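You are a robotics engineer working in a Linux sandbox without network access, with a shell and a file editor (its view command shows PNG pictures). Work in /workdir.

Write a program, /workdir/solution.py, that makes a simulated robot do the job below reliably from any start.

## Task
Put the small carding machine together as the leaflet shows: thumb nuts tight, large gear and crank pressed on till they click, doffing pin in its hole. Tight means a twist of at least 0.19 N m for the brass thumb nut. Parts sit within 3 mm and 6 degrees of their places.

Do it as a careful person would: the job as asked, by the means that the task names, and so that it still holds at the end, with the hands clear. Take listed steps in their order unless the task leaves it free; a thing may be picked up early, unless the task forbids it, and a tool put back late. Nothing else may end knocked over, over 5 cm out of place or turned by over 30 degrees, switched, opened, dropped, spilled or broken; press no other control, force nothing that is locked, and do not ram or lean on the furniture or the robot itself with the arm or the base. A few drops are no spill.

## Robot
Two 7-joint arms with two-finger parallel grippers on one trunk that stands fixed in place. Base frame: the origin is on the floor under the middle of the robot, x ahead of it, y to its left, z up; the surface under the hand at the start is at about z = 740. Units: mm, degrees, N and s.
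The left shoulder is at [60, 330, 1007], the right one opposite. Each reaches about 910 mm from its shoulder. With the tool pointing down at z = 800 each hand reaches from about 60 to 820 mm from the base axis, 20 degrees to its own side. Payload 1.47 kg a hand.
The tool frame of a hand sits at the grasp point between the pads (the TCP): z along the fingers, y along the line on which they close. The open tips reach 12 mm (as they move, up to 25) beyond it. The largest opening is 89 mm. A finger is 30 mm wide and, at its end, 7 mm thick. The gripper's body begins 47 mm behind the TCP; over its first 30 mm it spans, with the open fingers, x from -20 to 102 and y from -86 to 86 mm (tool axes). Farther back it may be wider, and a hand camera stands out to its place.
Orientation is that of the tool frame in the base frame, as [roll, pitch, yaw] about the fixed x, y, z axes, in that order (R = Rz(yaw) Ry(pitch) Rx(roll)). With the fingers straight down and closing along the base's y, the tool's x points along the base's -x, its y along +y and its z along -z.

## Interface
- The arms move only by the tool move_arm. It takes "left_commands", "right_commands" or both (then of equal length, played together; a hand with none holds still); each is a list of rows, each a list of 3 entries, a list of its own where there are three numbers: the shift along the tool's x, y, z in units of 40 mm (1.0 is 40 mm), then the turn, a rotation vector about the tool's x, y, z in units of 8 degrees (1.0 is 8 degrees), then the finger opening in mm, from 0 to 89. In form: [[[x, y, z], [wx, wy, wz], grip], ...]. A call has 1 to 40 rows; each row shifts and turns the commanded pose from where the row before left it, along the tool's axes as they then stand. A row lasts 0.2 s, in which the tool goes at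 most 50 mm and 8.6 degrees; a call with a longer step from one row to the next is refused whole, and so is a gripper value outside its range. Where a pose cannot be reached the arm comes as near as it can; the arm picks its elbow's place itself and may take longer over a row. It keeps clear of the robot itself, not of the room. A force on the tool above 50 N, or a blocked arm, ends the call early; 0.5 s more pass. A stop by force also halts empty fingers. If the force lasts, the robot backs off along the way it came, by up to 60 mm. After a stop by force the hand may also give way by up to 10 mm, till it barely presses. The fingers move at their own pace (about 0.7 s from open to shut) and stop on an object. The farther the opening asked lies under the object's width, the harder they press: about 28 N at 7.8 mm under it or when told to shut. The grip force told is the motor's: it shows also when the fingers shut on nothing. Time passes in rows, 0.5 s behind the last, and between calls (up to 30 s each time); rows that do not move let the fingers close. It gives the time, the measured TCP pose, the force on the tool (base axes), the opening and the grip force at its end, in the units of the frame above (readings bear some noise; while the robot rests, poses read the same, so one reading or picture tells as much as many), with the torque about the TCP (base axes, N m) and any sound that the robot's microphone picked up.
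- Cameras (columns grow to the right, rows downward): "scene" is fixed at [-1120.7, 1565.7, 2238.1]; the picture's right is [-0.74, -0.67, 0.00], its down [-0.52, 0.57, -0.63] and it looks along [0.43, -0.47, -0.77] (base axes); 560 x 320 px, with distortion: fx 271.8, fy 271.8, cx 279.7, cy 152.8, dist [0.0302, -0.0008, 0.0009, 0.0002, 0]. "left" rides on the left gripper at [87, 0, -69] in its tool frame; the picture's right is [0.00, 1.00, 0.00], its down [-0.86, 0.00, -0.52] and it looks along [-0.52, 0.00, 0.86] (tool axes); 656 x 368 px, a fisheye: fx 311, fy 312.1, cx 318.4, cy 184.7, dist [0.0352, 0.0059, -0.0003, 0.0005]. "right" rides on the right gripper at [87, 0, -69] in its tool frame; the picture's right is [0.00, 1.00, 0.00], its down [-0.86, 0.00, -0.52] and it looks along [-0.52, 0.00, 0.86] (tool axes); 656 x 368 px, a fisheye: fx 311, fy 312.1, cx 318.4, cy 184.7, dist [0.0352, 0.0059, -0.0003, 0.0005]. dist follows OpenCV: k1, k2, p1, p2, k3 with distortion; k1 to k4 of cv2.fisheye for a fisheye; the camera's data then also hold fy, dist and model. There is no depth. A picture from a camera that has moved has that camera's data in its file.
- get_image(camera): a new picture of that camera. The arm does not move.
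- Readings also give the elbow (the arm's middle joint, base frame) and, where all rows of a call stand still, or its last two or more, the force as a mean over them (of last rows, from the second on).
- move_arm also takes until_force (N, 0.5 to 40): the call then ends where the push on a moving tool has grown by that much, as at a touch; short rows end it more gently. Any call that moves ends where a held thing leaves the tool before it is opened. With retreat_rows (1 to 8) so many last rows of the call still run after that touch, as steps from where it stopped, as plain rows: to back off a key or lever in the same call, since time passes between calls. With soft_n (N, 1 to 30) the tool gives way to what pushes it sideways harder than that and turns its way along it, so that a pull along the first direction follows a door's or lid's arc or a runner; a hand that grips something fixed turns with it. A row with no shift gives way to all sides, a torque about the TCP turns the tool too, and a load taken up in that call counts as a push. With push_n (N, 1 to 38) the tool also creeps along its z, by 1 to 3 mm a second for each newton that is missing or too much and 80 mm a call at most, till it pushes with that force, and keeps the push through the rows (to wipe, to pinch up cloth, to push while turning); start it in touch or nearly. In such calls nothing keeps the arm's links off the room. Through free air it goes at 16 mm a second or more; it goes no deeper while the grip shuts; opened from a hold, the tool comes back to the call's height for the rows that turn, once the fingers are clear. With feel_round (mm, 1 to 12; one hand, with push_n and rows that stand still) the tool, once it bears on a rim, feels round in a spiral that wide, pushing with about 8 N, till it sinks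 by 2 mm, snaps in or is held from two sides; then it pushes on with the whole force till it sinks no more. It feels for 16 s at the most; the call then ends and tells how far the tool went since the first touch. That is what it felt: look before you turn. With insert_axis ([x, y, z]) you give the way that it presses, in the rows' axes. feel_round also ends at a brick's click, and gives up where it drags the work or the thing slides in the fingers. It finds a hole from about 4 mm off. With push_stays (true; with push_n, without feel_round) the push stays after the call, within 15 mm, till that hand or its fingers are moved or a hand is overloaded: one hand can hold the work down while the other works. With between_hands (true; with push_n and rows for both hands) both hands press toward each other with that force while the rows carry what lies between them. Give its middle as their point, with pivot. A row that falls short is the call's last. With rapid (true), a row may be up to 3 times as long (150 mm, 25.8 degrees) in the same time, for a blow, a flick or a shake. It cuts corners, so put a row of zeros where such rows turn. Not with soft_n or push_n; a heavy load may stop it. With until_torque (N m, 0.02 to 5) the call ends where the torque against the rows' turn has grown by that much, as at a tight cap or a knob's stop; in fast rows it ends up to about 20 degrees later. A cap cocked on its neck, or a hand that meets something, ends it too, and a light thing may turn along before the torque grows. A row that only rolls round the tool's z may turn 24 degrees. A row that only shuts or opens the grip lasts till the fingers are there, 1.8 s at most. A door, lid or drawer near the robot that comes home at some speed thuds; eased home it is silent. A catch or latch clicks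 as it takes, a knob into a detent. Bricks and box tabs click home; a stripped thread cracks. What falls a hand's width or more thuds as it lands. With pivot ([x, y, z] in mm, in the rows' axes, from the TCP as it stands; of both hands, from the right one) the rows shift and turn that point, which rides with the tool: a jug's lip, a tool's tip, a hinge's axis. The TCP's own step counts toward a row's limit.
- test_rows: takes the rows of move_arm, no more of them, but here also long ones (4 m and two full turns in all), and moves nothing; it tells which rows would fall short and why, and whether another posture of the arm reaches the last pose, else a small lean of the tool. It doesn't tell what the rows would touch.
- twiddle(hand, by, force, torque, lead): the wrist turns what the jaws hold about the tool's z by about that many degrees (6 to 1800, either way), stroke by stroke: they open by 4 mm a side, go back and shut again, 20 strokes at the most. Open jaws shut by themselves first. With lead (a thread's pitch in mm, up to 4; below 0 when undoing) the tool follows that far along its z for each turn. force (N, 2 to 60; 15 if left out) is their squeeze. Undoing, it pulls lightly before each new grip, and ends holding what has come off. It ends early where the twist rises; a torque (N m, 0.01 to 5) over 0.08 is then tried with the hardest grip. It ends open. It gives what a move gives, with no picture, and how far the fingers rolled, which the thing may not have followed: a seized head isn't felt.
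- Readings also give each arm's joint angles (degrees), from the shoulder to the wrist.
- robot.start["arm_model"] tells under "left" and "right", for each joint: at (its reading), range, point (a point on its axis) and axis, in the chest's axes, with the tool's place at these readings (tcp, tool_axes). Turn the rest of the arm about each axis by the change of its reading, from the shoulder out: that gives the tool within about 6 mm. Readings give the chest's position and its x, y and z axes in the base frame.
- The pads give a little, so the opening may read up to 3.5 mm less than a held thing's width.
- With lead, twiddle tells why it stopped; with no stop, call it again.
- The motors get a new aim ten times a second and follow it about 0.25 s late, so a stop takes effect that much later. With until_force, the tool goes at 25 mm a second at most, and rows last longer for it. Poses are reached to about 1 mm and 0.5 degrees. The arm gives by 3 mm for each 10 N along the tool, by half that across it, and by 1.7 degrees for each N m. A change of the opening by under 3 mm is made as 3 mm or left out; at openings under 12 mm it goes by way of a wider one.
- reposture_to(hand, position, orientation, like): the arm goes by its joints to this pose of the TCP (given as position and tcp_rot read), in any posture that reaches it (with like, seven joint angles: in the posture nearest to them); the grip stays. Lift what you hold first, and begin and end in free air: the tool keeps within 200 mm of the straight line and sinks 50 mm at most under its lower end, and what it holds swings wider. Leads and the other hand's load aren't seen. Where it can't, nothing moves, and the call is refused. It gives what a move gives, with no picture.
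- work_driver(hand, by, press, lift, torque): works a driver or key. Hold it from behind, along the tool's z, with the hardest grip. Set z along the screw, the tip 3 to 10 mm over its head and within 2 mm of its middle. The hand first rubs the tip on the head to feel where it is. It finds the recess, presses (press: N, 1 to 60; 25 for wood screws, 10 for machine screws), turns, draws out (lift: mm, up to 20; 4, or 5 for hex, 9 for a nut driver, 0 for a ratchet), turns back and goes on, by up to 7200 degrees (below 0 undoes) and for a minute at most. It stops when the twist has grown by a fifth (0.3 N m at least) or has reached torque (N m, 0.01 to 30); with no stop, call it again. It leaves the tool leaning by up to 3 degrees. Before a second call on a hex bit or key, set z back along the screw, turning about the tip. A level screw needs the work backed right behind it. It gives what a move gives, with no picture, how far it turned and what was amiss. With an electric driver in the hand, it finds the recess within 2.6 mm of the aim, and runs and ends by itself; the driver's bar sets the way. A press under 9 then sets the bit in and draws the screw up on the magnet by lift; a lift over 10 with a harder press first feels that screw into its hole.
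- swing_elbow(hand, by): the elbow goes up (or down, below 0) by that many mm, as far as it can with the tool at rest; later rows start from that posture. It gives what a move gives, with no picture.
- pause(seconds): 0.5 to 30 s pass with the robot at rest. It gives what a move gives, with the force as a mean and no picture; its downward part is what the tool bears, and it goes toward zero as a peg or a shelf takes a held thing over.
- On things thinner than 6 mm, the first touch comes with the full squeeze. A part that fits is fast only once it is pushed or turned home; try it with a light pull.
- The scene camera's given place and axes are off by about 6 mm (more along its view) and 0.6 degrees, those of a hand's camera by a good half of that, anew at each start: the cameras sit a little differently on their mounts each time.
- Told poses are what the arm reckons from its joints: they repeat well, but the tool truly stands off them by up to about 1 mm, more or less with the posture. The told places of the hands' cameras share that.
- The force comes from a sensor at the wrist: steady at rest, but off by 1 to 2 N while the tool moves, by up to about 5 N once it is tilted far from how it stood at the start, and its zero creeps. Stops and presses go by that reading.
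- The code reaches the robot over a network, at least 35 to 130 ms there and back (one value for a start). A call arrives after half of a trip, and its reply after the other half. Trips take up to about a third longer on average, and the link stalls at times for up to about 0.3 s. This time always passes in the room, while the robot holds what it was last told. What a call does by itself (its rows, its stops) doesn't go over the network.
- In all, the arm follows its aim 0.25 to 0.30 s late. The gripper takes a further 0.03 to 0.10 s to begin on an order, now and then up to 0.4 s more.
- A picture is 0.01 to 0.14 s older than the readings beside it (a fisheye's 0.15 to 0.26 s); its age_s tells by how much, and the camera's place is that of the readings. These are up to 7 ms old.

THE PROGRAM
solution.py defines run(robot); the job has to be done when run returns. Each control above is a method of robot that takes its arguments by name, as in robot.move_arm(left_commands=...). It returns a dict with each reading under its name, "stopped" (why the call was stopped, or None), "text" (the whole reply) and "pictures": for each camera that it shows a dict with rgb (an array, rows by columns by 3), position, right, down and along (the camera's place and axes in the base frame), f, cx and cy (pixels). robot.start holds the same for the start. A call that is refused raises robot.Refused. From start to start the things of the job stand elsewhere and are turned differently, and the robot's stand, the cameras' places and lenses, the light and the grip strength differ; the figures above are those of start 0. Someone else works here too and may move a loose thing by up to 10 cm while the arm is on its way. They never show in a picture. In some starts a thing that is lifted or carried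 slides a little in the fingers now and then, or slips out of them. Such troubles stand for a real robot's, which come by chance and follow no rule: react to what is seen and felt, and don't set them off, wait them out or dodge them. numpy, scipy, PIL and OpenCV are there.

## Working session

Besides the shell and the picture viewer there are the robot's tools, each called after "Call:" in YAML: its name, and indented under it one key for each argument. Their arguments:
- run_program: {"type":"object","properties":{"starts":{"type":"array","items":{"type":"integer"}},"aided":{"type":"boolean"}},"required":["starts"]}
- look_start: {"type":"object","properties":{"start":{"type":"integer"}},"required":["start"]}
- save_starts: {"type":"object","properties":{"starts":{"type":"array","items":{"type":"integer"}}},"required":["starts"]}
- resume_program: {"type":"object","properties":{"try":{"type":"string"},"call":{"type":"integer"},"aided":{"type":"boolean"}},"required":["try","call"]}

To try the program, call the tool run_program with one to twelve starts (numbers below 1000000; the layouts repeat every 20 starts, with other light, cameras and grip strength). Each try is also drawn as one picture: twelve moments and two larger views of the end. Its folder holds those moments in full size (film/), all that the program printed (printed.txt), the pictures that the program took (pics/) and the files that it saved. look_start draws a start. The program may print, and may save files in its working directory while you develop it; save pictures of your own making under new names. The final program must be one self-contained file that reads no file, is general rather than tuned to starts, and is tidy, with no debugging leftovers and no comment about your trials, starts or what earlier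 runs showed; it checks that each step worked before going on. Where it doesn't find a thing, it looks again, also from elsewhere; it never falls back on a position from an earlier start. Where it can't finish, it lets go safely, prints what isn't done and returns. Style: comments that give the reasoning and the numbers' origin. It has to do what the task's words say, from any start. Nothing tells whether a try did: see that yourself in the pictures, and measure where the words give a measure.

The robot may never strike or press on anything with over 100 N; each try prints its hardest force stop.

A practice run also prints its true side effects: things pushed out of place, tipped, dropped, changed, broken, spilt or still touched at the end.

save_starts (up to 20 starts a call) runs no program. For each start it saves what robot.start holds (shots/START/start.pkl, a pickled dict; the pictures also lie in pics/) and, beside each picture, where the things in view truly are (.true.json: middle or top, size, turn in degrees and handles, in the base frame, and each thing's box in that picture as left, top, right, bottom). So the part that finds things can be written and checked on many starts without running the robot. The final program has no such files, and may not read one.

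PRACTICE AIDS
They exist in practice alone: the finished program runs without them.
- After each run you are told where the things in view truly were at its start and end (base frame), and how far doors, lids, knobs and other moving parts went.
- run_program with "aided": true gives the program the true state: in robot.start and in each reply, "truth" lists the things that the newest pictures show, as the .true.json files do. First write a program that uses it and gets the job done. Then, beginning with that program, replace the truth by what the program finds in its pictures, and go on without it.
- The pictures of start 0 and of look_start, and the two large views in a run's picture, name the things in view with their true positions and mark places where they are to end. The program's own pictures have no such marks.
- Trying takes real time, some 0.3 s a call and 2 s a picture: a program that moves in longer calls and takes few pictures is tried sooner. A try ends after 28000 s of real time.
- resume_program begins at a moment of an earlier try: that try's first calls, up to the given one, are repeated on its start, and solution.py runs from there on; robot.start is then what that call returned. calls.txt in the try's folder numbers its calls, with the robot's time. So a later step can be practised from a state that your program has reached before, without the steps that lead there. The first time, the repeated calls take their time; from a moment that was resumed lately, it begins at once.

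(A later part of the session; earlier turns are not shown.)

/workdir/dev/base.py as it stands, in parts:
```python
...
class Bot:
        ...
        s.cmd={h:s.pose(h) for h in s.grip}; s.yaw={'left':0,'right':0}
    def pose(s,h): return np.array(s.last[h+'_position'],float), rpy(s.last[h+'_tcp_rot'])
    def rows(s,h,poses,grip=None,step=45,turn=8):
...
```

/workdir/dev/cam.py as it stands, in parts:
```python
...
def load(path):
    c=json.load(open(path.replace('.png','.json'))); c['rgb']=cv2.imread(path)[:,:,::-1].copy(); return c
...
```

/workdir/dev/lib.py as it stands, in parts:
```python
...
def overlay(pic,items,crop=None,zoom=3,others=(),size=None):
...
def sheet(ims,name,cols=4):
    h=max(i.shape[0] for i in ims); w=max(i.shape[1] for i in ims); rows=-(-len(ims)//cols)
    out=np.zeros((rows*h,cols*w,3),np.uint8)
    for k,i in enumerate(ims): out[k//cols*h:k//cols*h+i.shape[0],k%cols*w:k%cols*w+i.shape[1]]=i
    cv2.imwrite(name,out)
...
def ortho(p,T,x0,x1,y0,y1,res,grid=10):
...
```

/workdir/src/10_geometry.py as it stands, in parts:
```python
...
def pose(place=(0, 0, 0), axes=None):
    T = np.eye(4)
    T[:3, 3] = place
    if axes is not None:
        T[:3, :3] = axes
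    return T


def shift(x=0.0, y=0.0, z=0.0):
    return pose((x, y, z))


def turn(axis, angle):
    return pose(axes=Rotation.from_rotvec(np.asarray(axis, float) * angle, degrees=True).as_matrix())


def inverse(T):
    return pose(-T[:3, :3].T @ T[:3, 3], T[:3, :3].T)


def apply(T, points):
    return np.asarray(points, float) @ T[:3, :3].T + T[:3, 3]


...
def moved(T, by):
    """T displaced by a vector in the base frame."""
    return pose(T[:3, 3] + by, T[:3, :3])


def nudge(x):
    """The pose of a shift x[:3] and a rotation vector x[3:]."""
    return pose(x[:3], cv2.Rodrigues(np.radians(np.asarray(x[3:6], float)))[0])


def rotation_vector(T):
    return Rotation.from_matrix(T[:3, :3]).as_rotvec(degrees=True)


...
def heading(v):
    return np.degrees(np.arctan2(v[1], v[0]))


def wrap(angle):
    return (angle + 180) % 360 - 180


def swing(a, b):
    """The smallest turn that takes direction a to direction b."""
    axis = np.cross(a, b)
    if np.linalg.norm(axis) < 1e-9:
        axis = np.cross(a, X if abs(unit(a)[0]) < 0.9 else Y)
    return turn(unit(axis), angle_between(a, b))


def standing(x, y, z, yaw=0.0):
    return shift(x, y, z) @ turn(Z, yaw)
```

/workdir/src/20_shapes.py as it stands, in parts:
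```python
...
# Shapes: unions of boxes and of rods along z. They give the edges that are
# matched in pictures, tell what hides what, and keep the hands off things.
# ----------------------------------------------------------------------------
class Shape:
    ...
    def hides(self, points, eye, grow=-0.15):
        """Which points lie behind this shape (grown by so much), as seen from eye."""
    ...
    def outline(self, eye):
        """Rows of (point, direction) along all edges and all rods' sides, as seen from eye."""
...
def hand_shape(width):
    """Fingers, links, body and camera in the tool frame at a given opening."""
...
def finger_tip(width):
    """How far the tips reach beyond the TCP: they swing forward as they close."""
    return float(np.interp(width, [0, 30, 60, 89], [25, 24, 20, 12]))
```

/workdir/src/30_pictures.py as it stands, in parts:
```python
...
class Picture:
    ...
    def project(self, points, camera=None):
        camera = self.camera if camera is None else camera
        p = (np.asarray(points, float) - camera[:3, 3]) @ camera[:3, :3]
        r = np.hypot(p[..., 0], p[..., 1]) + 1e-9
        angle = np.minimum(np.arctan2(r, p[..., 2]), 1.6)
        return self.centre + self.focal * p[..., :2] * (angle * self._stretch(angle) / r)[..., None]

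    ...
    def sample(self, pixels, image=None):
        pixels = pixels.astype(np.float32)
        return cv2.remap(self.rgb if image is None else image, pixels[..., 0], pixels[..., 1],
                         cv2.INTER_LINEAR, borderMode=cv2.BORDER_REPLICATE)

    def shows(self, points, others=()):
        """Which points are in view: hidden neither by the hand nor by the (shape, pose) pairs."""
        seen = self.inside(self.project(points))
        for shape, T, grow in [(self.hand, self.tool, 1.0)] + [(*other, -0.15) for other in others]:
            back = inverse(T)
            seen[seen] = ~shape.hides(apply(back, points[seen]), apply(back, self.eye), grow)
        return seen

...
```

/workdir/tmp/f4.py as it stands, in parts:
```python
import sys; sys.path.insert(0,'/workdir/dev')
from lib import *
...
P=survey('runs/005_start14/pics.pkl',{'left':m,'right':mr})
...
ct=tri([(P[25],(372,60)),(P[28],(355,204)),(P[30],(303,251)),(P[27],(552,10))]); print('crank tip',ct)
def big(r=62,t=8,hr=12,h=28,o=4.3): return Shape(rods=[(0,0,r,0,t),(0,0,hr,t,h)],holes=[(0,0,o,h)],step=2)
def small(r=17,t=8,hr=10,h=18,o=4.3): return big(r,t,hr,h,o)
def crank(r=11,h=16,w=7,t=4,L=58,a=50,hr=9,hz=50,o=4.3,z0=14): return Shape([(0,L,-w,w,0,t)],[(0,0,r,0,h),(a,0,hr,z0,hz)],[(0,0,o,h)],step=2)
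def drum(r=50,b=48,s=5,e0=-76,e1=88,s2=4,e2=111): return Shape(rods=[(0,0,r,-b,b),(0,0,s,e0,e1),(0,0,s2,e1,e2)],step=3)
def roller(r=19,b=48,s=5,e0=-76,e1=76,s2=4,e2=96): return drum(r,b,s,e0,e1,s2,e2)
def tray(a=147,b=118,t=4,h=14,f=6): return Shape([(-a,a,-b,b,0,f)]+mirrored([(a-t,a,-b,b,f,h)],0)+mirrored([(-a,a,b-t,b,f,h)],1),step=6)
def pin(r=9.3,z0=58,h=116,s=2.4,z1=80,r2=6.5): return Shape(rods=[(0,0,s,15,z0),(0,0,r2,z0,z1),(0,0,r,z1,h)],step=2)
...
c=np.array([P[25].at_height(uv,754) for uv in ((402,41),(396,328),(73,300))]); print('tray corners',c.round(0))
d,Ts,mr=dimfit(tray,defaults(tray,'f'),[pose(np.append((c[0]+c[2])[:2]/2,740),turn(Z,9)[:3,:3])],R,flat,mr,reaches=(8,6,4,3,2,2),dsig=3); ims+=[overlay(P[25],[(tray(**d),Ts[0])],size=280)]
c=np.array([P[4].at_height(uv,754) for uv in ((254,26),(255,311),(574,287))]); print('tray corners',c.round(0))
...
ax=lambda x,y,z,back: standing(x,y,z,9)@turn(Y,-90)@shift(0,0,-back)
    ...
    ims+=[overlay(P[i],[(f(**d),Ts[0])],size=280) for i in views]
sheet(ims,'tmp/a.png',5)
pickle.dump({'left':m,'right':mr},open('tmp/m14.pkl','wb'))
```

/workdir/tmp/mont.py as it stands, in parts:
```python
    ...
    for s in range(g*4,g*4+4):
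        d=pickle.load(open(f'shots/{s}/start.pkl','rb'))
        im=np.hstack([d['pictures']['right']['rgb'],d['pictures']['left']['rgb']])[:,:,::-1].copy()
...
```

View /workdir/tmp/a.png

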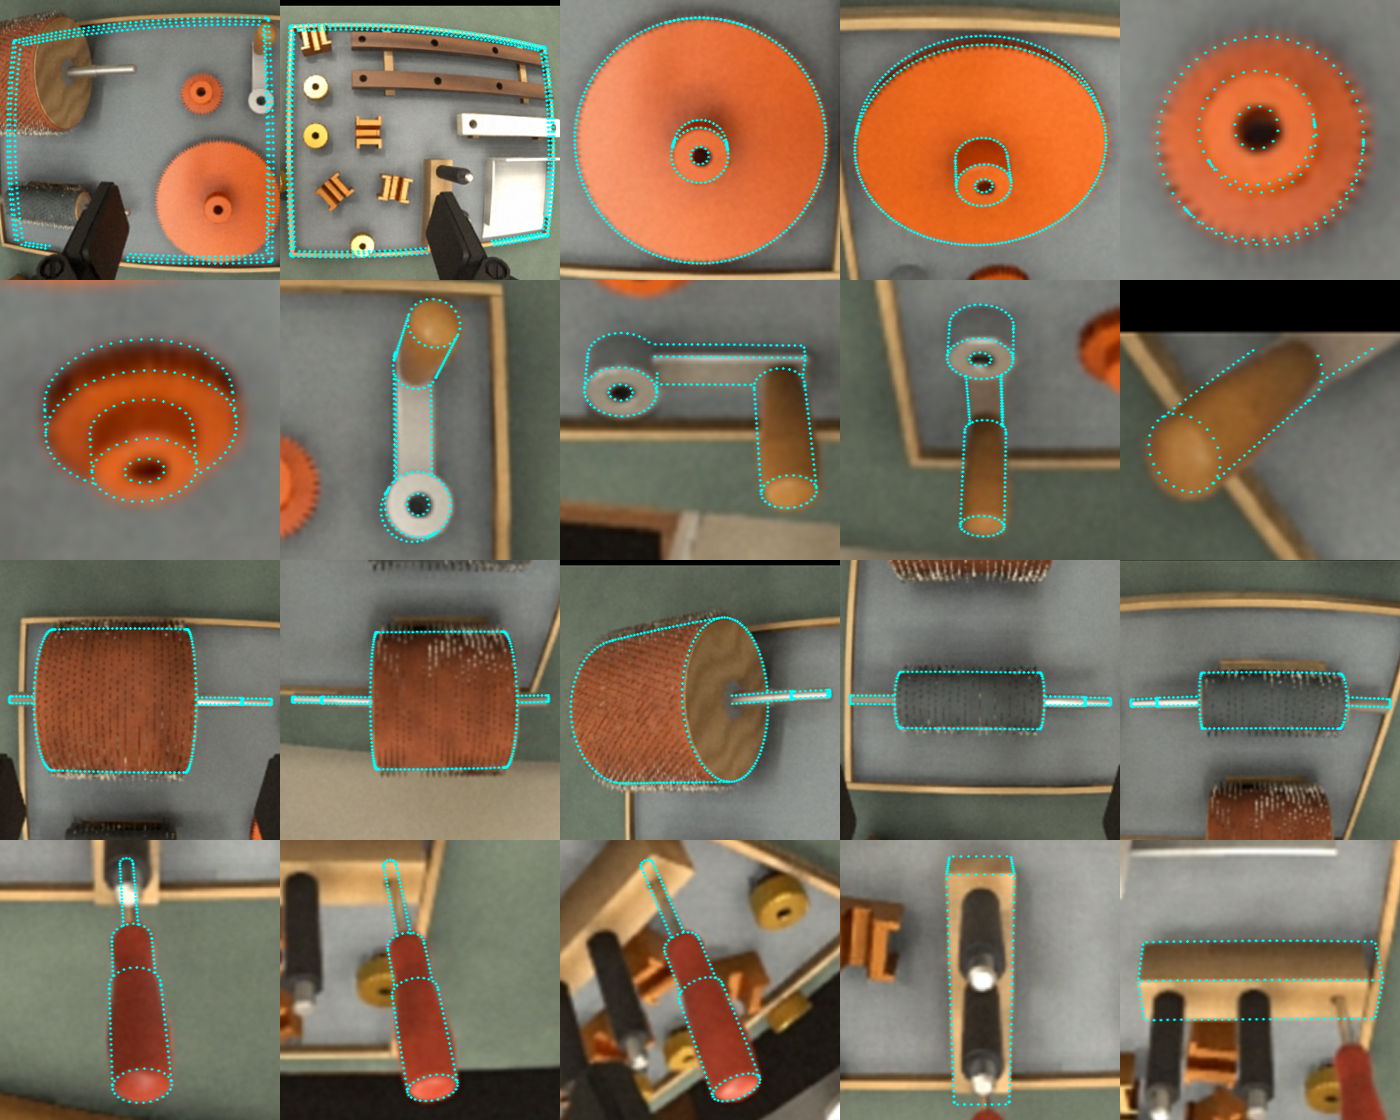

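```bash
cd /workdir; python3 - <<'E'
s=open('tmp/f4.py').read()
s=s.replace("def tray(a=147,b=118,t=4,h=14,f=6)","def tray(a=170,b=130,t=4,h=12.5,f=6)").replace("reaches=(8,6,4,3,2,2),dsig=3); ims+=[overlay(P[25]","reaches=(4,3,2,2),dsig=1); ims+=[overlay(P[25]")
s=s.replace("def big(r=62","def big(r=60").replace("def small(r=17","def small(r=19").replace("b=48","b=45").replace("e0=-76","e0=-79").replace("e2=111","e2=108").replace("e2=96","e2=93").replace("17.5","14.5").replace("767,10","767,7")
s=s.replace("sheet(ims,'tmp/a.png',5)","""
a=ortho(P[26],ax(570,-411,800,14.5)@turn(X,-90)@turn(Y,-90)@turn(X,0),-85,115,-12,12,0.15) if 0 else None
def side(p,x,y,z,back): return ortho(p,standing(x,y,z,189)@shift(-back,0,0),-85,115,-14,14,0.145)
g=[overlay(P[i],[],(60,150,536,218),1.28) if 0 else None for i in ()]
f=[]
for i in (32,33,34,35):
    p=P[i]; im=np.clip(p.rgb*1.8,0,255).astype(np.uint8)[:,:,::-1].copy(); im=cv2.resize(im[200:,68:568],None,fx=1.38,fy=1.38)
    sh=Shape([b.ravel() for b in p.hand.boxes],step=2); E=sh.outline(apply(inverse(p.tool),p.eye))[:,:3]; E=E[~sh.hides(E,apply(inverse(p.tool),p.eye))]
    for u,v in (p.project(apply(p.tool,E))-(68,200))*1.38: cv2.circle(im,(int(u),int(v)),1,(255,255,0),-1)
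    f.append(im)
top=np.vstack([side(P[26],570,-411,800,14.5),side(P[27],558,-286,767.5,7)])[:,:1380]
cv2.imwrite('tmp/a.png',np.vstack([top,np.hstack(f[:2]),np.hstack(f[2:])]))
""")
open('tmp/f4.py','w').write(s)
E
python3 tmp/f4.py | tail -n +7
```

```text
a=170.2 b=130.1 t=4.4 h=12.6 | med 0.34
    [ 497.9 -362.4  740. ] 8.5 0.0
mount [-0.78  3.16 -6.25] [ 0.09 -0.01 -0.09]
tray corners [[312. 442. 754.]
 [312. 185. 754.]
 [650. 184. 754.]]
a=169.7 b=129.6 t=3.9 h=12.4 | med 0.66
    [480.6 314.9 740. ] 0.1 0.0
big
r=60.4 t=8.1 hr=12.7 h=27.4 o=4.1 | med 0.32
    [ 393.3 -319.3  746. ] -0.2 0.0
small
r=19.4 t=7.9 hr=10.6 h=17.6 o=4.0 | med 0.41
    [ 425.7 -420.9  746. ] -0.0 0.0
crank
r=11.7 h=15.7 w=7.2 t=5.9 L=59.9 a=51.6 hr=8.1 hz=54.7 o=4.0 z0=10.4 | med 0.39
    [ 370.3 -422.2  746. ] -81.5 0.0
drum
r=49.4 b=45.1 s=2.9 e0=-78.4 e1=88.0? s2=2.7 e2=108.9 | med 0.47
    [ 586.2 -409.7  799.4] -171.2 90.4
roller
r=18.0 b=44.8 s=2.6 e0=-79.2 e1=76.3 s2=2.1 e2=93.8 | med 0.61
    [ 567.4 -285.7  767.9] -171.3 90.0
pin
r=8.0 z0=57.9 h=117.9 s=2.5 z1=79.7 r2=6.7 | med 0.53
    [470.5 208.4 745. ] 0.0 2.9
rack
a=12.0 b=51.1 h=24.4 | med 0.28
    [470.8 241.  746. ] 0.0 0.0
```

View /workdir/tmp/a.png

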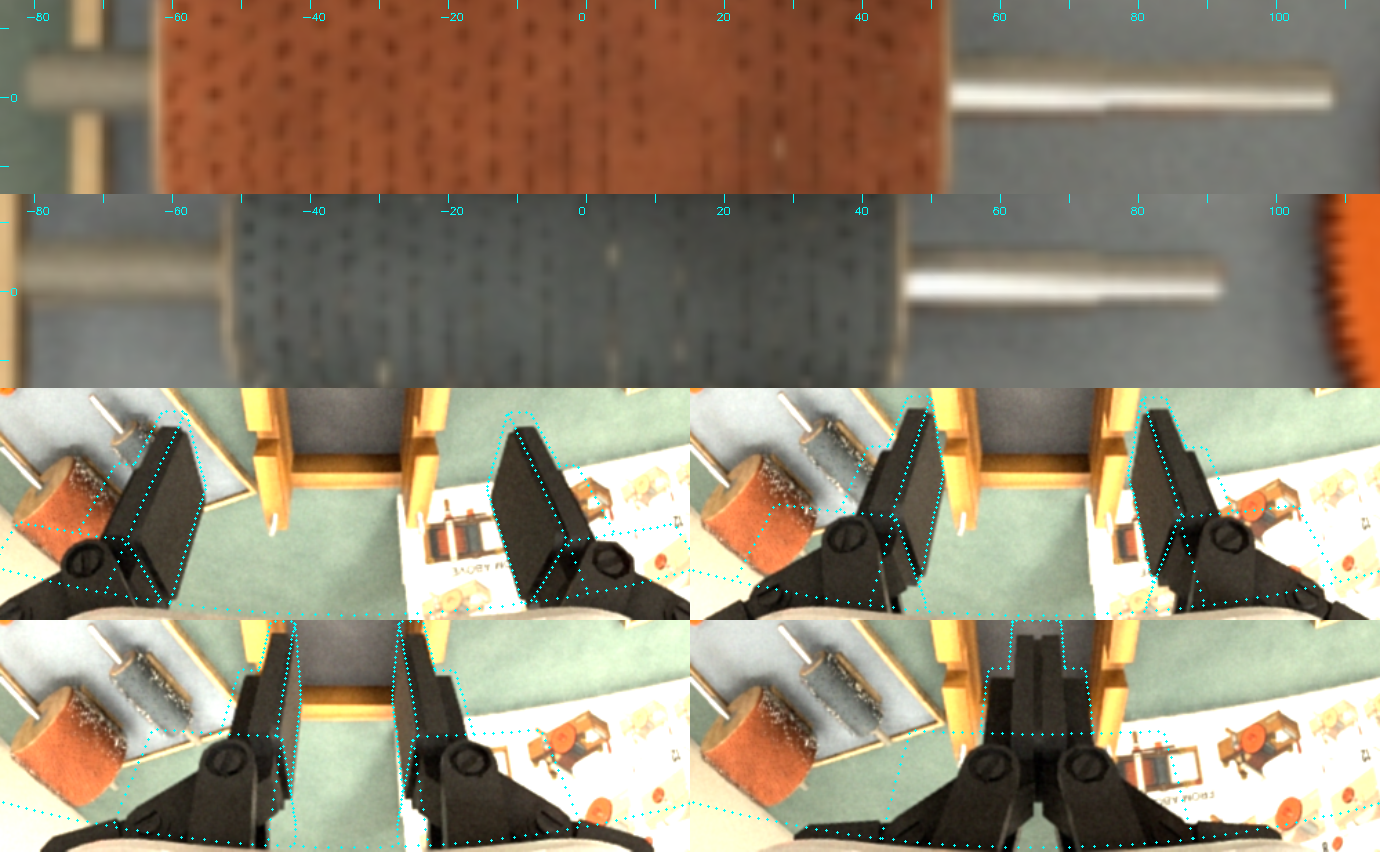

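```bash
cd /workdir
cat > tmp/f5.py <<'E'
import sys; sys.path.insert(0,'/workdir/dev')
from lib import *
ims=[]
for s in range(20):
    d=pickle.load(open(f'shots/{s}/start.pkl','rb'))
    xx,yy=np.meshgrid(np.arange(950,100,-4.),np.arange(750,-800,-4.),indexing='ij'); G=np.stack([xx,yy,xx*0+740],-1); out=np.zeros(G.shape); best=np.full(xx.shape,1e9)
    for h in('left','right'):
        p=Picture(d['pictures'][h],pose(d[h+'_position'],Rotation.from_euler('xyz',d[h+'_tcp_rot'],degrees=True).as_matrix()),hand_shape(89),np.eye(4))
        ok=p.shows(G.reshape(-1,3)).reshape(xx.shape); dist=np.linalg.norm(G-p.eye,axis=2); m=ok&(dist<best); out[m]=p.sample(p.project(G))[m]; best[m]=dist[m]
    im=out.clip(0,255).astype(np.uint8)[:,:,::-1].copy()
    for x in (200,300,400,500,600,700): im[(950-x)//4,::4]=(255,255,0)
    im[::4,750//4]=(255,255,0); cv2.putText(im,str(s),(2,14),0,0.5,(255,255,0),1); ims.append(im[:,15:-20])
sheet(ims,'tmp/a.png',4)
E
python3 tmp/f5.py
```

```text
(no output)
```

View /workdir/tmp/a.png

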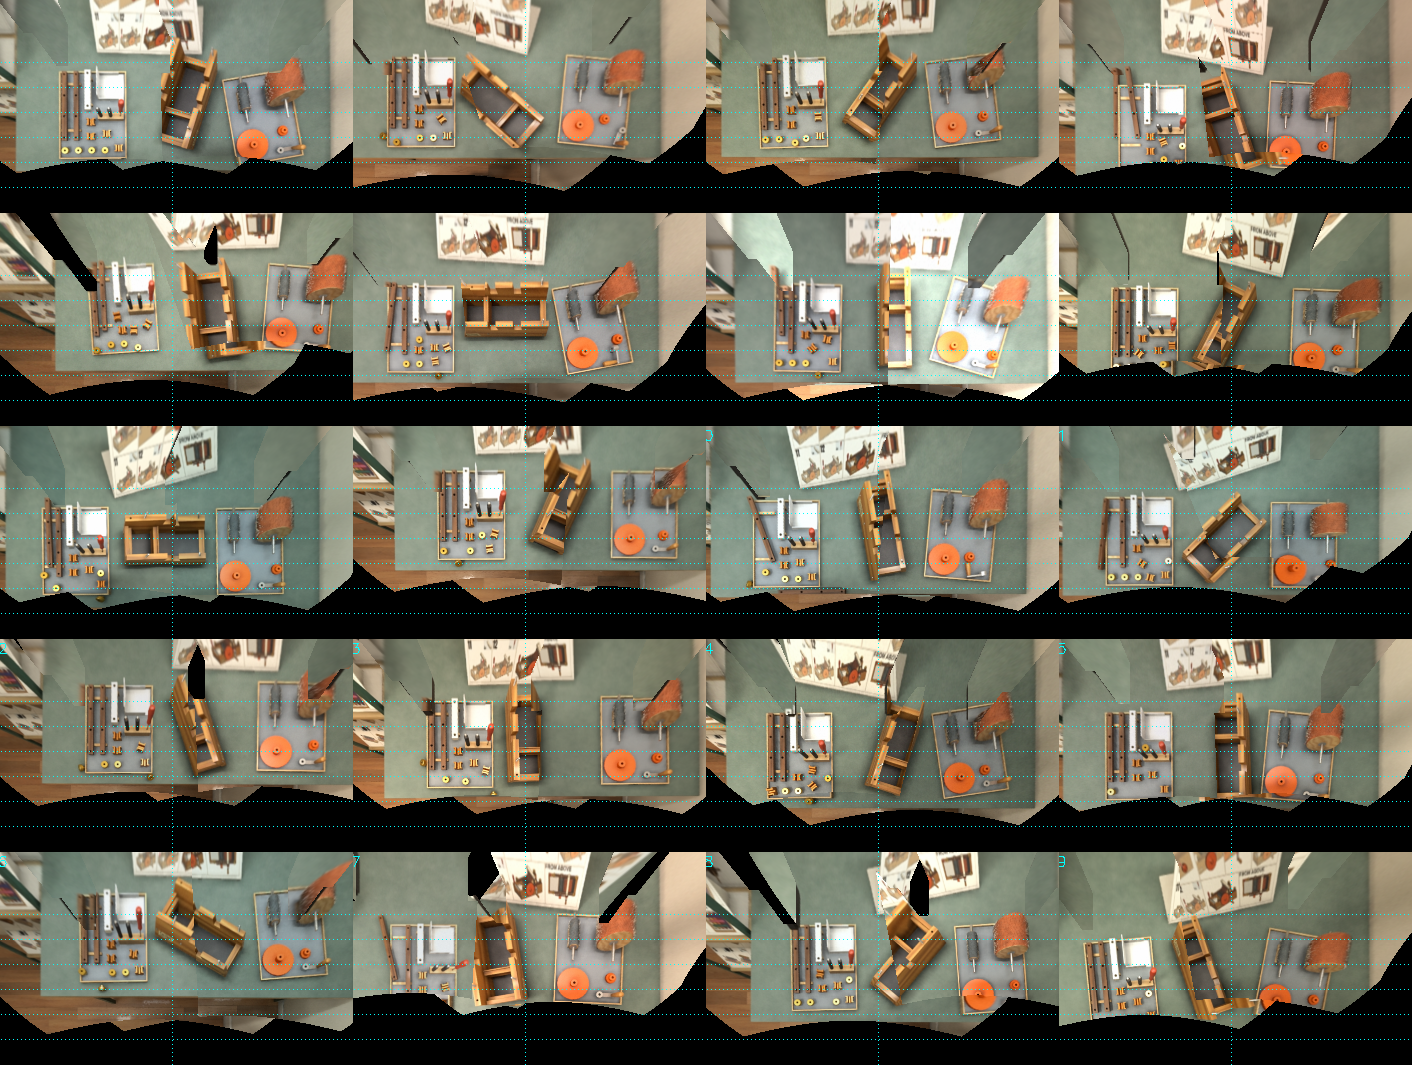

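```bash
cd /workdir
cat > dev/armx.py <<'E'
DOWN = turn(Y, 180)
LOG=open('log.txt','w')
def log(*a): print(*[np.round(x,2).tolist() if isinstance(x,(np.ndarray,float)) else x for x in a],file=LOG,flush=True)
def down(x,y,z,yaw): return standing(x,y,z,yaw)@DOWN
import pickle
PICS=[]
class Arm:
    def __init__(s,robot,side,mount):
        s.robot,s.side,s.mount=robot,side,mount; s.read(robot.start); s.grip=89
        s.shoulder=np.array([60,330 if side=='left' else -330,1007.])
    def read(s,r):
        s.r=r; s.T=pose(r[s.side+'_position'],Rotation.from_euler('xyz',r[s.side+'_tcp_rot'],degrees=True).as_matrix())
        s.force=np.array(r[s.side+'_ft_force']); s.torque=np.array(r[s.side+'_wrist_torque']); s.width=r[s.side+'_width']; s.squeeze=r[s.side+'_grip_force']; s.q=r[s.side+'_joint angles']
        return r
    def say(s,tag):
        extra=[l for l in s.r['text'].split('\n') if not l.startswith(('left_','right_','chest','t:'))and 'joints allow' not in l]
        log(tag,s.T[:3,3],'rot',rotation_vector(s.T@inverse(DOWN)),'F',s.force,'M',s.torque,'w',s.width,s.squeeze,s.r['stopped'] or '',*extra)
    def split(s,T):
        tilt=swing(-Z,T[:3,2]); yaw=heading(-(inverse(tilt)@T)[:3,0])
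        return np.r_[T[:3,3],rotation_vector(tilt)[:2],wrap(yaw-heading(T[:3,3]-s.shoulder)-180)]
    def join(s,v):
        return pose(v[:3])@nudge([0,0,0,v[3],v[4],0])@turn(Z,v[5]+180+heading(v[:3]-s.shoulder))@DOWN
    def rows(s,goals,step=45,spin=8):
        out=[]; A=s.T
        for B in goals:
            a,b=s.split(A),s.split(B); far=gap(A,B)[1]>20
            n=int(max(np.linalg.norm(b[:3]-a[:3])/step,(np.linalg.norm(b[3:]-a[3:])+abs(heading(a[:3]-s.shoulder)-heading(b[:3]-s.shoulder)) if far else gap(A,B)[1])/spin))+1
            A0=A; rv=rotation_vector(inverse(A)@B)
            for i in range(1,n+1):
                C=s.join(a+(b-a)*i/n) if far else pose(a[:3]+(b[:3]-a[:3])*i/n,(A0@nudge(np.r_[0,0,0,rv*i/n]))[:3,:3]); D=inverse(A)@C; A=C
                out.append([(D[:3,3]/40).tolist(),(rotation_vector(D)/8).tolist(),s.grip])
        return out
    def still(s,n=1): return [[[0,0,0],[0,0,0],s.grip]]*n
    def play(s,rows,**k):
        for i in range(0,len(rows),40):
            s.read(s.robot.move_arm(**{s.side+'_commands':rows[i:i+40]},**k))
            if s.r['stopped']: break
        return s.r['stopped']
    def go(s,*goals,step=45,spin=8,exact=False,**k):
        st=s.play(s.rows(goals,step,spin)+s.still(),**k)
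        if exact and not st:
            for _ in range(2):
                d,a=gap(s.T,goals[-1])
                if d<0.25 and a<0.15: break
                s.play(s.rows(goals[-1:])+s.still())
        return st
    def travel(s,T,z=930,**k):
        up=lambda A: moved(A,Z*max(0,z-A[2,3]))
        return s.go(up(s.T),up(T),T,**k)
    def jaws(s,w): s.grip=w; s.play(s.still(3))
    def rest(s,t=0.5): s.read(s.robot.pause(seconds=t))
    def look(s,tag=''):
        c=dict(s.robot.get_image(camera=s.side)['pictures'][s.side]); c.update(tcp=(s.T[:3,3],s.T[:3,:3]),hand=s.side,width=s.width,tag=tag); PICS.append(c)
        pickle.dump(PICS,open('pics.pkl','wb'))
        return Picture(c,s.T,hand_shape(s.width),s.mount)
def arms(robot):
    return Arm(robot,'left',nudge([0.09,2.92,-8.32,.24,-.09,.42])),Arm(robot,'right',nudge([-.78,3.16,-6.25,.09,-.01,-.09]))
E
cat > dev/e2.py <<'E'
def run(robot):
    L,R=arms(robot)
    R.travel(down(330,-420,1000,180))
    L.travel(down(400,110,800,180),exact=True); L.say('exact')
    for d in (0.2,0.2,0.2,0.2,-0.2,-0.2,-0.2,-0.2,-0.2):
        L.go(moved(L.T,X*d)); L.say(f'step {d}')
    for w in (0,10,18,26,40,60,89):
        L.jaws(w); L.go(down(400,110,740+finger_tip(w)+5,180),exact=True); L.rest(); L.say(f'w{w}')
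        if w in (0,10,18,26,40): L.look(f'w{w}')
        L.go(moved(L.T,-Z*15),step=0.6,until_force=3); L.say(' touch'); L.rest(); L.say(' rest')
        if w==0:
            for k in range(3): L.go(moved(L.T,-Z*2)); L.rest(); L.say('  push')
            L.go(moved(L.T,X*2)); L.rest(); L.say('  side')
        L.go(moved(L.T,Z*20))
    F=standing(493.7,-56.5,740,-18.5)
    L.jaws(40); G=F@down(-51.5,0,38+24,180)
    L.travel(moved(G,Z*70)); L.go(G,step=15,exact=True); L.rest(); L.say('pre'); L.jaws(0); L.rest(); L.say('grip'); L.look('framegrip')
    L.go(moved(L.T,Z*35),step=5); L.rest(); L.say('lifted'); L.look('framelift')
    F2=standing(450,70,740,0); G2=F2@inverse(F)@G
    L.go(moved(G2,Z*35),step=20,spin=5); L.rest(); L.say('moved'); L.look('framemoved')
    L.go(moved(G2,Z*12),step=5); L.go(G2,step=1); L.rest(); L.say('set'); L.jaws(40); L.say('open'); L.go(moved(L.T,Z*150)); L.look('frameset')
    L.travel(down(330,450,1000,180))
    D=standing(586.2,-409.7,799.4,188.8)
    R.jaws(35); G=D@down(92,0,12,180)
    R.travel(moved(G,Z*70)); R.go(G,step=15,exact=True); R.rest(); R.say('pre'); R.jaws(0); R.rest(); R.say('grip'); R.look('drumgrip')
    R.go(moved(R.T,Z*25),step=4); R.rest(); R.say('lifted'); R.look('drumlift'); R.rest(5); R.say('later'); R.look('drumlater')
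    R.go(G,step=2); R.rest(); R.say('set'); R.jaws(35); R.go(moved(R.T,Z*100))
E
cat src/*.py dev/armx.py dev/e2.py > solution.py
```

```text
(no output)
```

Call:
run_program:
  starts: [14]

```text
start 14: the program ran to its end; ended at 164 s after 118 calls; force stops 7, the hardest at 100 N; side effects: none; picture: runs/006_start14/film.png
truly, at the start (base frame, mm): carder frame middle [495.0, -57.0, 792.0], turned -19.0 degrees; bronze bearing block middle [342.0, 422.0, 757.0], turned 12.0 degrees; bronze bearing block middle [424.0, 263.0, 757.0], turned -9.0 degrees; bronze bearing block middle [397.0, 320.0, 757.0], turned -90.0 degrees; bronze bearing block middle [362.0, 261.0, 757.0], turned -139.0 degrees; white feed pan middle [591.0, 244.0, 767.0], turned -90.0 degrees; small toothed roller middle [558.0, -286.0, 767.0], turned -81.0 degrees; large toothed drum middle [570.0, -411.0, 800.0], turned -81.0 degrees; dark cap rail middle [512.0, 419.0, 759.0], turned 0.0 degrees; black brush post middle [472.0, 280.0, 795.0], turned -90.0 degrees; dark cap rail middle [512.0, 375.0, 759.0], turned 0.0 degrees; black brush post middle [472.0, 244.0, 795.0], turned -90.0 degrees; small orange gear middle [425.0, -420.0, 755.0], turned -37.0 degrees; small packing brush middle [569.0, 329.0, 760.0], turned -90.0 degrees; red doffing pin middle [474.0, 206.0, 805.0], turned -90.0 degrees; brass thumb nut middle [301.0, 270.0, 751.0], turned -64.0 degrees
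truly, at the end (base frame, mm): carder frame middle [489.0, -50.0, 792.0], turned -19.0 degrees; bronze bearing block middle [342.0, 422.0, 757.0], turned 12.0 degrees; bronze bearing block middle [424.0, 263.0, 757.0], turned -9.0 degrees; bronze bearing block middle [397.0, 320.0, 757.0], turned -90.0 degrees; bronze bearing block middle [362.0, 261.0, 757.0], turned -139.0 degrees; white feed pan middle [591.0, 244.0, 767.0], turned -90.0 degrees; small toothed roller middle [558.0, -286.0, 767.0], turned -81.0 degrees; large toothed drum middle [569.0, -412.0, 800.0], turned -81.0 degrees; dark cap rail middle [512.0, 419.0, 759.0], turned 0.0 degrees; black brush post middle [472.0, 280.0, 795.0], turned -90.0 degrees; dark cap rail middle [512.0, 375.0, 759.0], turned 0.0 degrees; black brush post middle [472.0, 244.0, 795.0], turned -90.0 degrees; small orange gear middle [425.0, -420.0, 755.0], turned -37.0 degrees; small packing brush middle [569.0, 329.0, 760.0], turned -90.0 degrees; red doffing pin middle [474.0, 206.0, 805.0], turned -90.0 degrees; brass thumb nut middle [301.0, 270.0, 751.0], turned -64.0 degrees
```

```bash
cd /workdir; sed 's/, / /g' $(ls -d runs/* | tail -1)/log.txt | cut -c1-260
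```

```text
exact [400.2 110.0 800.3] rot [0.0 0.0 -179.9] F [-0.3 0.2 0.2] M [-0.03 -0.04 0.0] w 88.9 0.0 
step 0.2 [400.2 110.0 800.3] rot [0.0 0.0 -179.9] F [-0.2 0.0 0.1] M [-0.01 -0.02 0.0] w 88.9 0.1 
step 0.2 [400.2 110.0 800.3] rot [0.0 0.0 -179.9] F [-0.3 0.1 0.3] M [-0.03 -0.05 0.0] w 88.9 0.1 
step 0.2 [400.2 110.0 800.3] rot [0.0 0.0 -179.9] F [-0.4 0.1 0.1] M [-0.02 -0.05 0.0] w 88.9 0.1 
step 0.2 [400.2 110.0 800.3] rot [0.0 0.0 -179.9] F [-0.3 0.1 0.2] M [-0.02 -0.04 0.0] w 88.9 0.1 
step -0.2 [400.2 110.0 800.3] rot [0.0 0.0 -179.9] F [-0.5 0.1 0.2] M [-0.02 -0.07 -0.01] w 88.9 0.2 
step -0.2 [400.2 110.0 800.3] rot [0.0 0.0 -179.9] F [-0.3 0.2 0.2] M [-0.04 -0.04 0.0] w 88.9 0.0 
step -0.2 [400.2 110.0 800.3] rot [0.0 0.0 -179.9] F [-0.4 0.2 0.1] M [-0.05 -0.05 0.0] w 88.9 0.0 
step -0.2 [400.2 110.0 800.3] rot [0.0 0.0 -179.9] F [-0.4 0.1 0.2] M [-0.01 -0.06 0.0] w 88.9 0.1 
step -0.2 [400.2 110.0 800.3] rot [0.0 0.0 -179.9] F [-0.4 0.0 0.1] M [-0.01 -0.06 0.0] w 88.9 0.1 
w0 [400.3 110.5 769.2] rot [0.0 -0.0 -179.9] F [0.0 0.0 0.5] M [0.0 0.0 0.0] w 0.0 22.3 
 touch [400.1 110.7 764.1] rot [0.0 -0.0 -179.9] F [-0.2 0.6 0.0] M [-0.1 -0.04 0.01] w 0.0 22.3 stopped in row 11 (left hand): the force on the tool changed by as much as was asked; the commanded pose now lies on the row's line as far along as the tool got st
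 rest [400.1 110.7 764.1] rot [0.0 -0.0 -179.9] F [-0.2 0.5 0.1] M [-0.08 -0.03 0.0] w 0.0 22.2 
  push [400.2 110.7 764.0] rot [0.0 -0.0 -179.9] F [-1.9 1.7 4.8] M [-0.05 0.04 0.0] w 0.0 21.7 
  push [400.2 110.7 764.0] rot [-0.16 -0.0 -179.9] F [-3.7 2.8 9.9] M [0.01 0.1 0.01] w 0.0 22.0 
  push [400.2 110.7 764.0] rot [-0.16 -0.0 -179.9] F [-5.6 4.1 14.8] M [0.02 0.14 -0.02] w 0.0 22.1 
  side [400.2 110.6 764.0] rot [-0.16 0.31 -179.9] F [-9.1 5.9 17.1] M [0.06 0.1 0.02] w 0.0 22.6 
w10 [400.6 109.7 769.2] rot [0.0 0.0 -179.9] F [-0.3 0.3 0.2] M [-0.04 -0.05 0.0] w 10.1 0.1 
 touch [400.6 109.5 764.8] rot [0.0 0.0 -179.9] F [-0.2 -0.1 1.4] M [0.03 -0.02 0.0] w 10.1 0.1 stopped in row 9 (left hand): the force on the tool changed by as much as was asked; the commanded pose now lies on the row's line as far along as the tool got stop
 rest [400.6 109.5 764.8] rot [0.0 0.0 -179.9] F [0.0 -0.2 1.3] M [0.03 -0.01 0.0] w 10.1 0.0 
w18 [400.7 110.6 769.4] rot [-0.16 0.31 -179.9] F [2.4 4.8 2.5] M [-0.32 0.06 0.14] w 17.2 0.2 
 touch [400.9 110.4 768.4] rot [-0.16 -0.16 179.9] F [1.3 3.7 1.9] M [-0.27 0.03 0.06] w 17.6 0.0 stopped in row 5 (left hand): the force on the tool changed by as much as was asked; the commanded pose now lies on the row's line as far along as the tool got st
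 rest [400.5 110.6 768.7] rot [0.47 -0.47 179.8] F [2.5 4.2 1.8] M [-0.28 0.09 0.14] w 17.6 0.1 
w26 [400.1 111.3 769.0] rot [-0.31 0.31 -179.7] F [0.6 2.6 1.7] M [-0.14 0.05 0.02] w 25.7 0.1  stops so far: 1 the hardest at 50 N
 touch [400.4 111.2 767.9] rot [-0.31 -0.0 -179.7] F [-0.1 0.8 0.8] M [-0.03 -0.02 0.0] w 26.1 0.1 stopped in row 4 (left hand): the force on the tool changed by as much as was asked; the commanded pose now lies on the row's line as far along as the tool got s
 rest [400.3 111.0 767.8] rot [-0.31 -0.16 -179.6] F [0.8 2.1 0.3] M [-0.05 0.02 0.04] w 25.7 0.2  stops so far: 1 the hardest at 50 N
w40 [401.7 109.9 781.4] rot [-0.47 0.63 180.0] F [0.1 0.3 0.4] M [-0.04 0.01 0.01] w 40.2 0.1  stops so far: 2 the hardest at 74 N
 touch [401.9 109.8 781.3] rot [-0.47 0.79 180.0] F [0.0 -0.1 0.4] M [0.02 0.0 0.0] w 40.2 0.1 stopped in row 2 (left hand): the force on the tool changed by as much as was asked; the commanded pose now lies on the row's line as far along as the tool got stops
 rest [402.0 109.8 781.3] rot [-0.47 0.63 180.0] F [0.0 -0.1 0.3] M [0.01 0.0 0.01] w 40.2 0.0  stops so far: 2 the hardest at 74 N
w60 [407.4 112.8 775.0] rot [2.06 -3.89 -178.97] F [0.1 0.1 -0.1] M [-0.02 0.02 -0.01] w 62.8 0.0  stops so far: 3 the hardest at 74 N
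 touch [407.6 113.5 773.3] rot [2.07 -4.2 -178.97] F [-0.1 0.9 0.5] M [-0.07 -0.01 0.0] w 59.7 0.1 stopped in row 5 (left hand): the force on the tool changed by as much as was asked; the commanded pose now lies on the row's line as far along as the tool got s
 rest [407.6 113.5 773.4] rot [2.07 -4.2 -178.97] F [-0.1 1.0 0.4] M [-0.08 0.01 -0.01] w 59.7 0.0  stops so far: 3 the hardest at 74 N
w89 [407.2 112.8 783.2] rot [1.89 -2.17 -179.09] F [-0.5 1.0 1.0] M [-0.1 -0.05 -0.02] w 88.9 0.1  stops so far: 4 the hardest at 100 N
 touch [407.6 112.7 782.7] rot [2.05 -2.64 -179.09] F [-0.3 0.0 0.6] M [-0.01 -0.05 0.0] w 88.9 0.0 stopped in row 4 (left hand): the force on the tool changed by as much as was asked; the commanded pose now lies on the row's line as far along as the tool got 
 rest [407.6 112.8 782.7] rot [2.05 -2.64 -179.09] F [-0.1 0.3 0.6] M [-0.04 -0.02 0.0] w 88.9 0.0  stops so far: 4 the hardest at 100 N
pre [446.2 -44.5 812.9] rot [-0.7 0.98 161.19] F [-4.7 0.1 21.0] M [-0.08 0.07 -0.13] w 53.4 8.6  stops so far: 4 the hardest at 100 N
grip [443.1 -53.3 817.3] rot [-1.32 1.53 160.48] F [-0.2 0.1 0.3] M [-0.04 -0.02 0.0] w 0.0 20.3  stops so far: 4 the hardest at 100 N
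lifted [443.4 -53.4 852.2] rot [-1.32 1.53 160.48] F [0.1 -0.3 0.1] M [0.04 0.01 -0.01] w 0.0 20.7  stops so far: 4 the hardest at 100 N
moved [400.9 63.9 848.0] rot [-0.47 1.73 179.89] F [0.0 0.0 0.0] M [-0.01 0.0 -0.01] w 0.0 20.6  stops so far: 5 the hardest at 100 N
set [403.0 63.3 848.1] rot [0.32 2.51 179.69] F [0.3 -0.7 1.1] M [0.04 -0.01 0.0] w 0.0 20.4  stops so far: 7 the hardest at 100 N
open [403.0 67.0 846.3] rot [-0.63 -2.2 -179.88] F [0.5 5.5 -0.2] M [0.01 -0.01 0.08] w 39.8 0.1  stops so far: 7 the hardest at 100 N
pre [494.2 -423.9 811.4] rot [0.12 -0.19 8.9] F [0.1 -0.1 0.2] M [0.03 0.03 -0.01] w 34.7 0.0  stops so far: 7 the hardest at 100 N
grip [494.5 -424.1 811.4] rot [0.2 0.02 8.6] F [-2.1 -0.3 1.1] M [0.02 -0.17 -0.01] w 7.4 28.0  stops so far: 7 the hardest at 100 N
lifted [494.9 -423.4 836.7] rot [0.11 -0.09 8.5] F [0.2 0.0 -2.8] M [-0.08 0.26 -0.02] w 7.4 27.5  stops so far: 7 the hardest at 100 N
later [494.9 -423.4 836.7] rot [0.11 -0.09 8.5] F [0.3 0.0 -2.7] M [-0.06 0.27 -0.02] w 7.4 27.8  stops so far: 7 the hardest at 100 N
set [494.4 -424.4 812.8] rot [0.04 -0.5 8.7] F [-0.7 -0.1 0.1] M [0.04 -0.13 0.0] w 7.4 27.8  stops so far: 7 the hardest at 100 N
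```

```bash
cd /workdir
cat > dev/e2.py <<'E'
def run(robot):
    L,R=arms(robot)
    R.travel(down(330,-420,1000,180))
    F=standing(493.7,-56.5,740,-18.5)
    L.jaws(40); G=F@down(-51.5,0,38+24,180)
    L.travel(moved(G,Z*70)); L.go(G,step=15,exact=True); L.rest(); L.say('pre'); L.jaws(0); L.rest(); L.say('grip'); L.look('framegrip')
    L.go(moved(L.T,Z*35),step=5); L.rest(); L.say('lifted'); L.look('framelift')
    F2=standing(450,70,740,0); G2=F2@inverse(F)@G
    L.go(moved(G2,Z*35),step=20,spin=5); L.rest(); L.say('moved'); L.look('framemoved')
    L.go(G2,step=2); L.rest(); L.say('set'); L.jaws(40); L.say('open'); L.go(moved(L.T,Z*150)); L.look('frameset')
    L.travel(down(330,450,1000,180))
    R.travel(down(480,-120,800,180),exact=True); R.say('exact'); R.look('s0')
    for d in (0.4,)*5+(-0.4,)*5:
        R.go(moved(R.T,X*d)); R.say(f'step {d}'); R.look('s')
    R.read(robot.move_arm(right_commands=[[[0,0.4/40,0],[0,0,0],89]])); R.say('y')
    for w in (0,18,26,40,60,75,89):
        R.jaws(w); R.go(down(480,-120,740+finger_tip(w)+5,180),step=10); R.rest()
        R.go(moved(R.T,-Z*15),step=0.6,until_force=3); R.say(f'w{w} touch')
        if w==0: log(R.r['stopped'])
        R.go(moved(R.T,Z*20))
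E
cat src/*.py dev/armx.py dev/e2.py > solution.py
```

```text
(no output)
```

Call:
run_program:
  starts: [14]

```text
start 14: the program ran to its end; ended at 102 s after 80 calls; force stops 4, the hardest at 53 N; side effects: none; picture: runs/007_start14/film.png
truly, at the start (base frame, mm): carder frame middle [495.0, -57.0, 792.0], turned -19.0 degrees; bronze bearing block middle [342.0, 422.0, 757.0], turned 12.0 degrees; bronze bearing block middle [424.0, 263.0, 757.0], turned -9.0 degrees; bronze bearing block middle [397.0, 320.0, 757.0], turned -90.0 degrees; bronze bearing block middle [362.0, 261.0, 757.0], turned -139.0 degrees; white feed pan middle [591.0, 244.0, 767.0], turned -90.0 degrees; small toothed roller middle [558.0, -286.0, 767.0], turned -81.0 degrees; large toothed drum middle [570.0, -411.0, 800.0], turned -81.0 degrees; dark cap rail middle [512.0, 419.0, 759.0], turned 0.0 degrees; black brush post middle [472.0, 280.0, 795.0], turned -90.0 degrees; dark cap rail middle [512.0, 375.0, 759.0], turned 0.0 degrees; black brush post middle [472.0, 244.0, 795.0], turned -90.0 degrees; small orange gear middle [425.0, -420.0, 755.0], turned -37.0 degrees; small packing brush middle [569.0, 329.0, 760.0], turned -90.0 degrees; red doffing pin middle [474.0, 206.0, 805.0], turned -90.0 degrees; brass thumb nut middle [301.0, 270.0, 751.0], turned -64.0 degrees
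truly, at the end (base frame, mm): carder frame middle [463.0, -57.0, 792.0], turned 0.0 degrees; bronze bearing block middle [342.0, 422.0, 757.0], turned 12.0 degrees; bronze bearing block middle [424.0, 263.0, 757.0], turned -9.0 degrees; bronze bearing block middle [397.0, 320.0, 757.0], turned -90.0 degrees; bronze bearing block middle [362.0, 261.0, 757.0], turned -139.0 degrees; white feed pan middle [591.0, 244.0, 767.0], turned -90.0 degrees; small toothed roller middle [558.0, -286.0, 767.0], turned -81.0 degrees; large toothed drum middle [570.0, -411.0, 800.0], turned -81.0 degrees; dark cap rail middle [512.0, 419.0, 759.0], turned 0.0 degrees; black brush post middle [472.0, 280.0, 795.0], turned -90.0 degrees; dark cap rail middle [512.0, 375.0, 759.0], turned 0.0 degrees; black brush post middle [472.0, 244.0, 795.0], turned -90.0 degrees; small orange gear middle [425.0, -420.0, 755.0], turned -37.0 degrees; small packing brush middle [569.0, 329.0, 760.0], turned -90.0 degrees; red doffing pin middle [474.0, 206.0, 805.0], turned -90.0 degrees; brass thumb nut middle [301.0, 270.0, 751.0], turned -64.0 degrees
```

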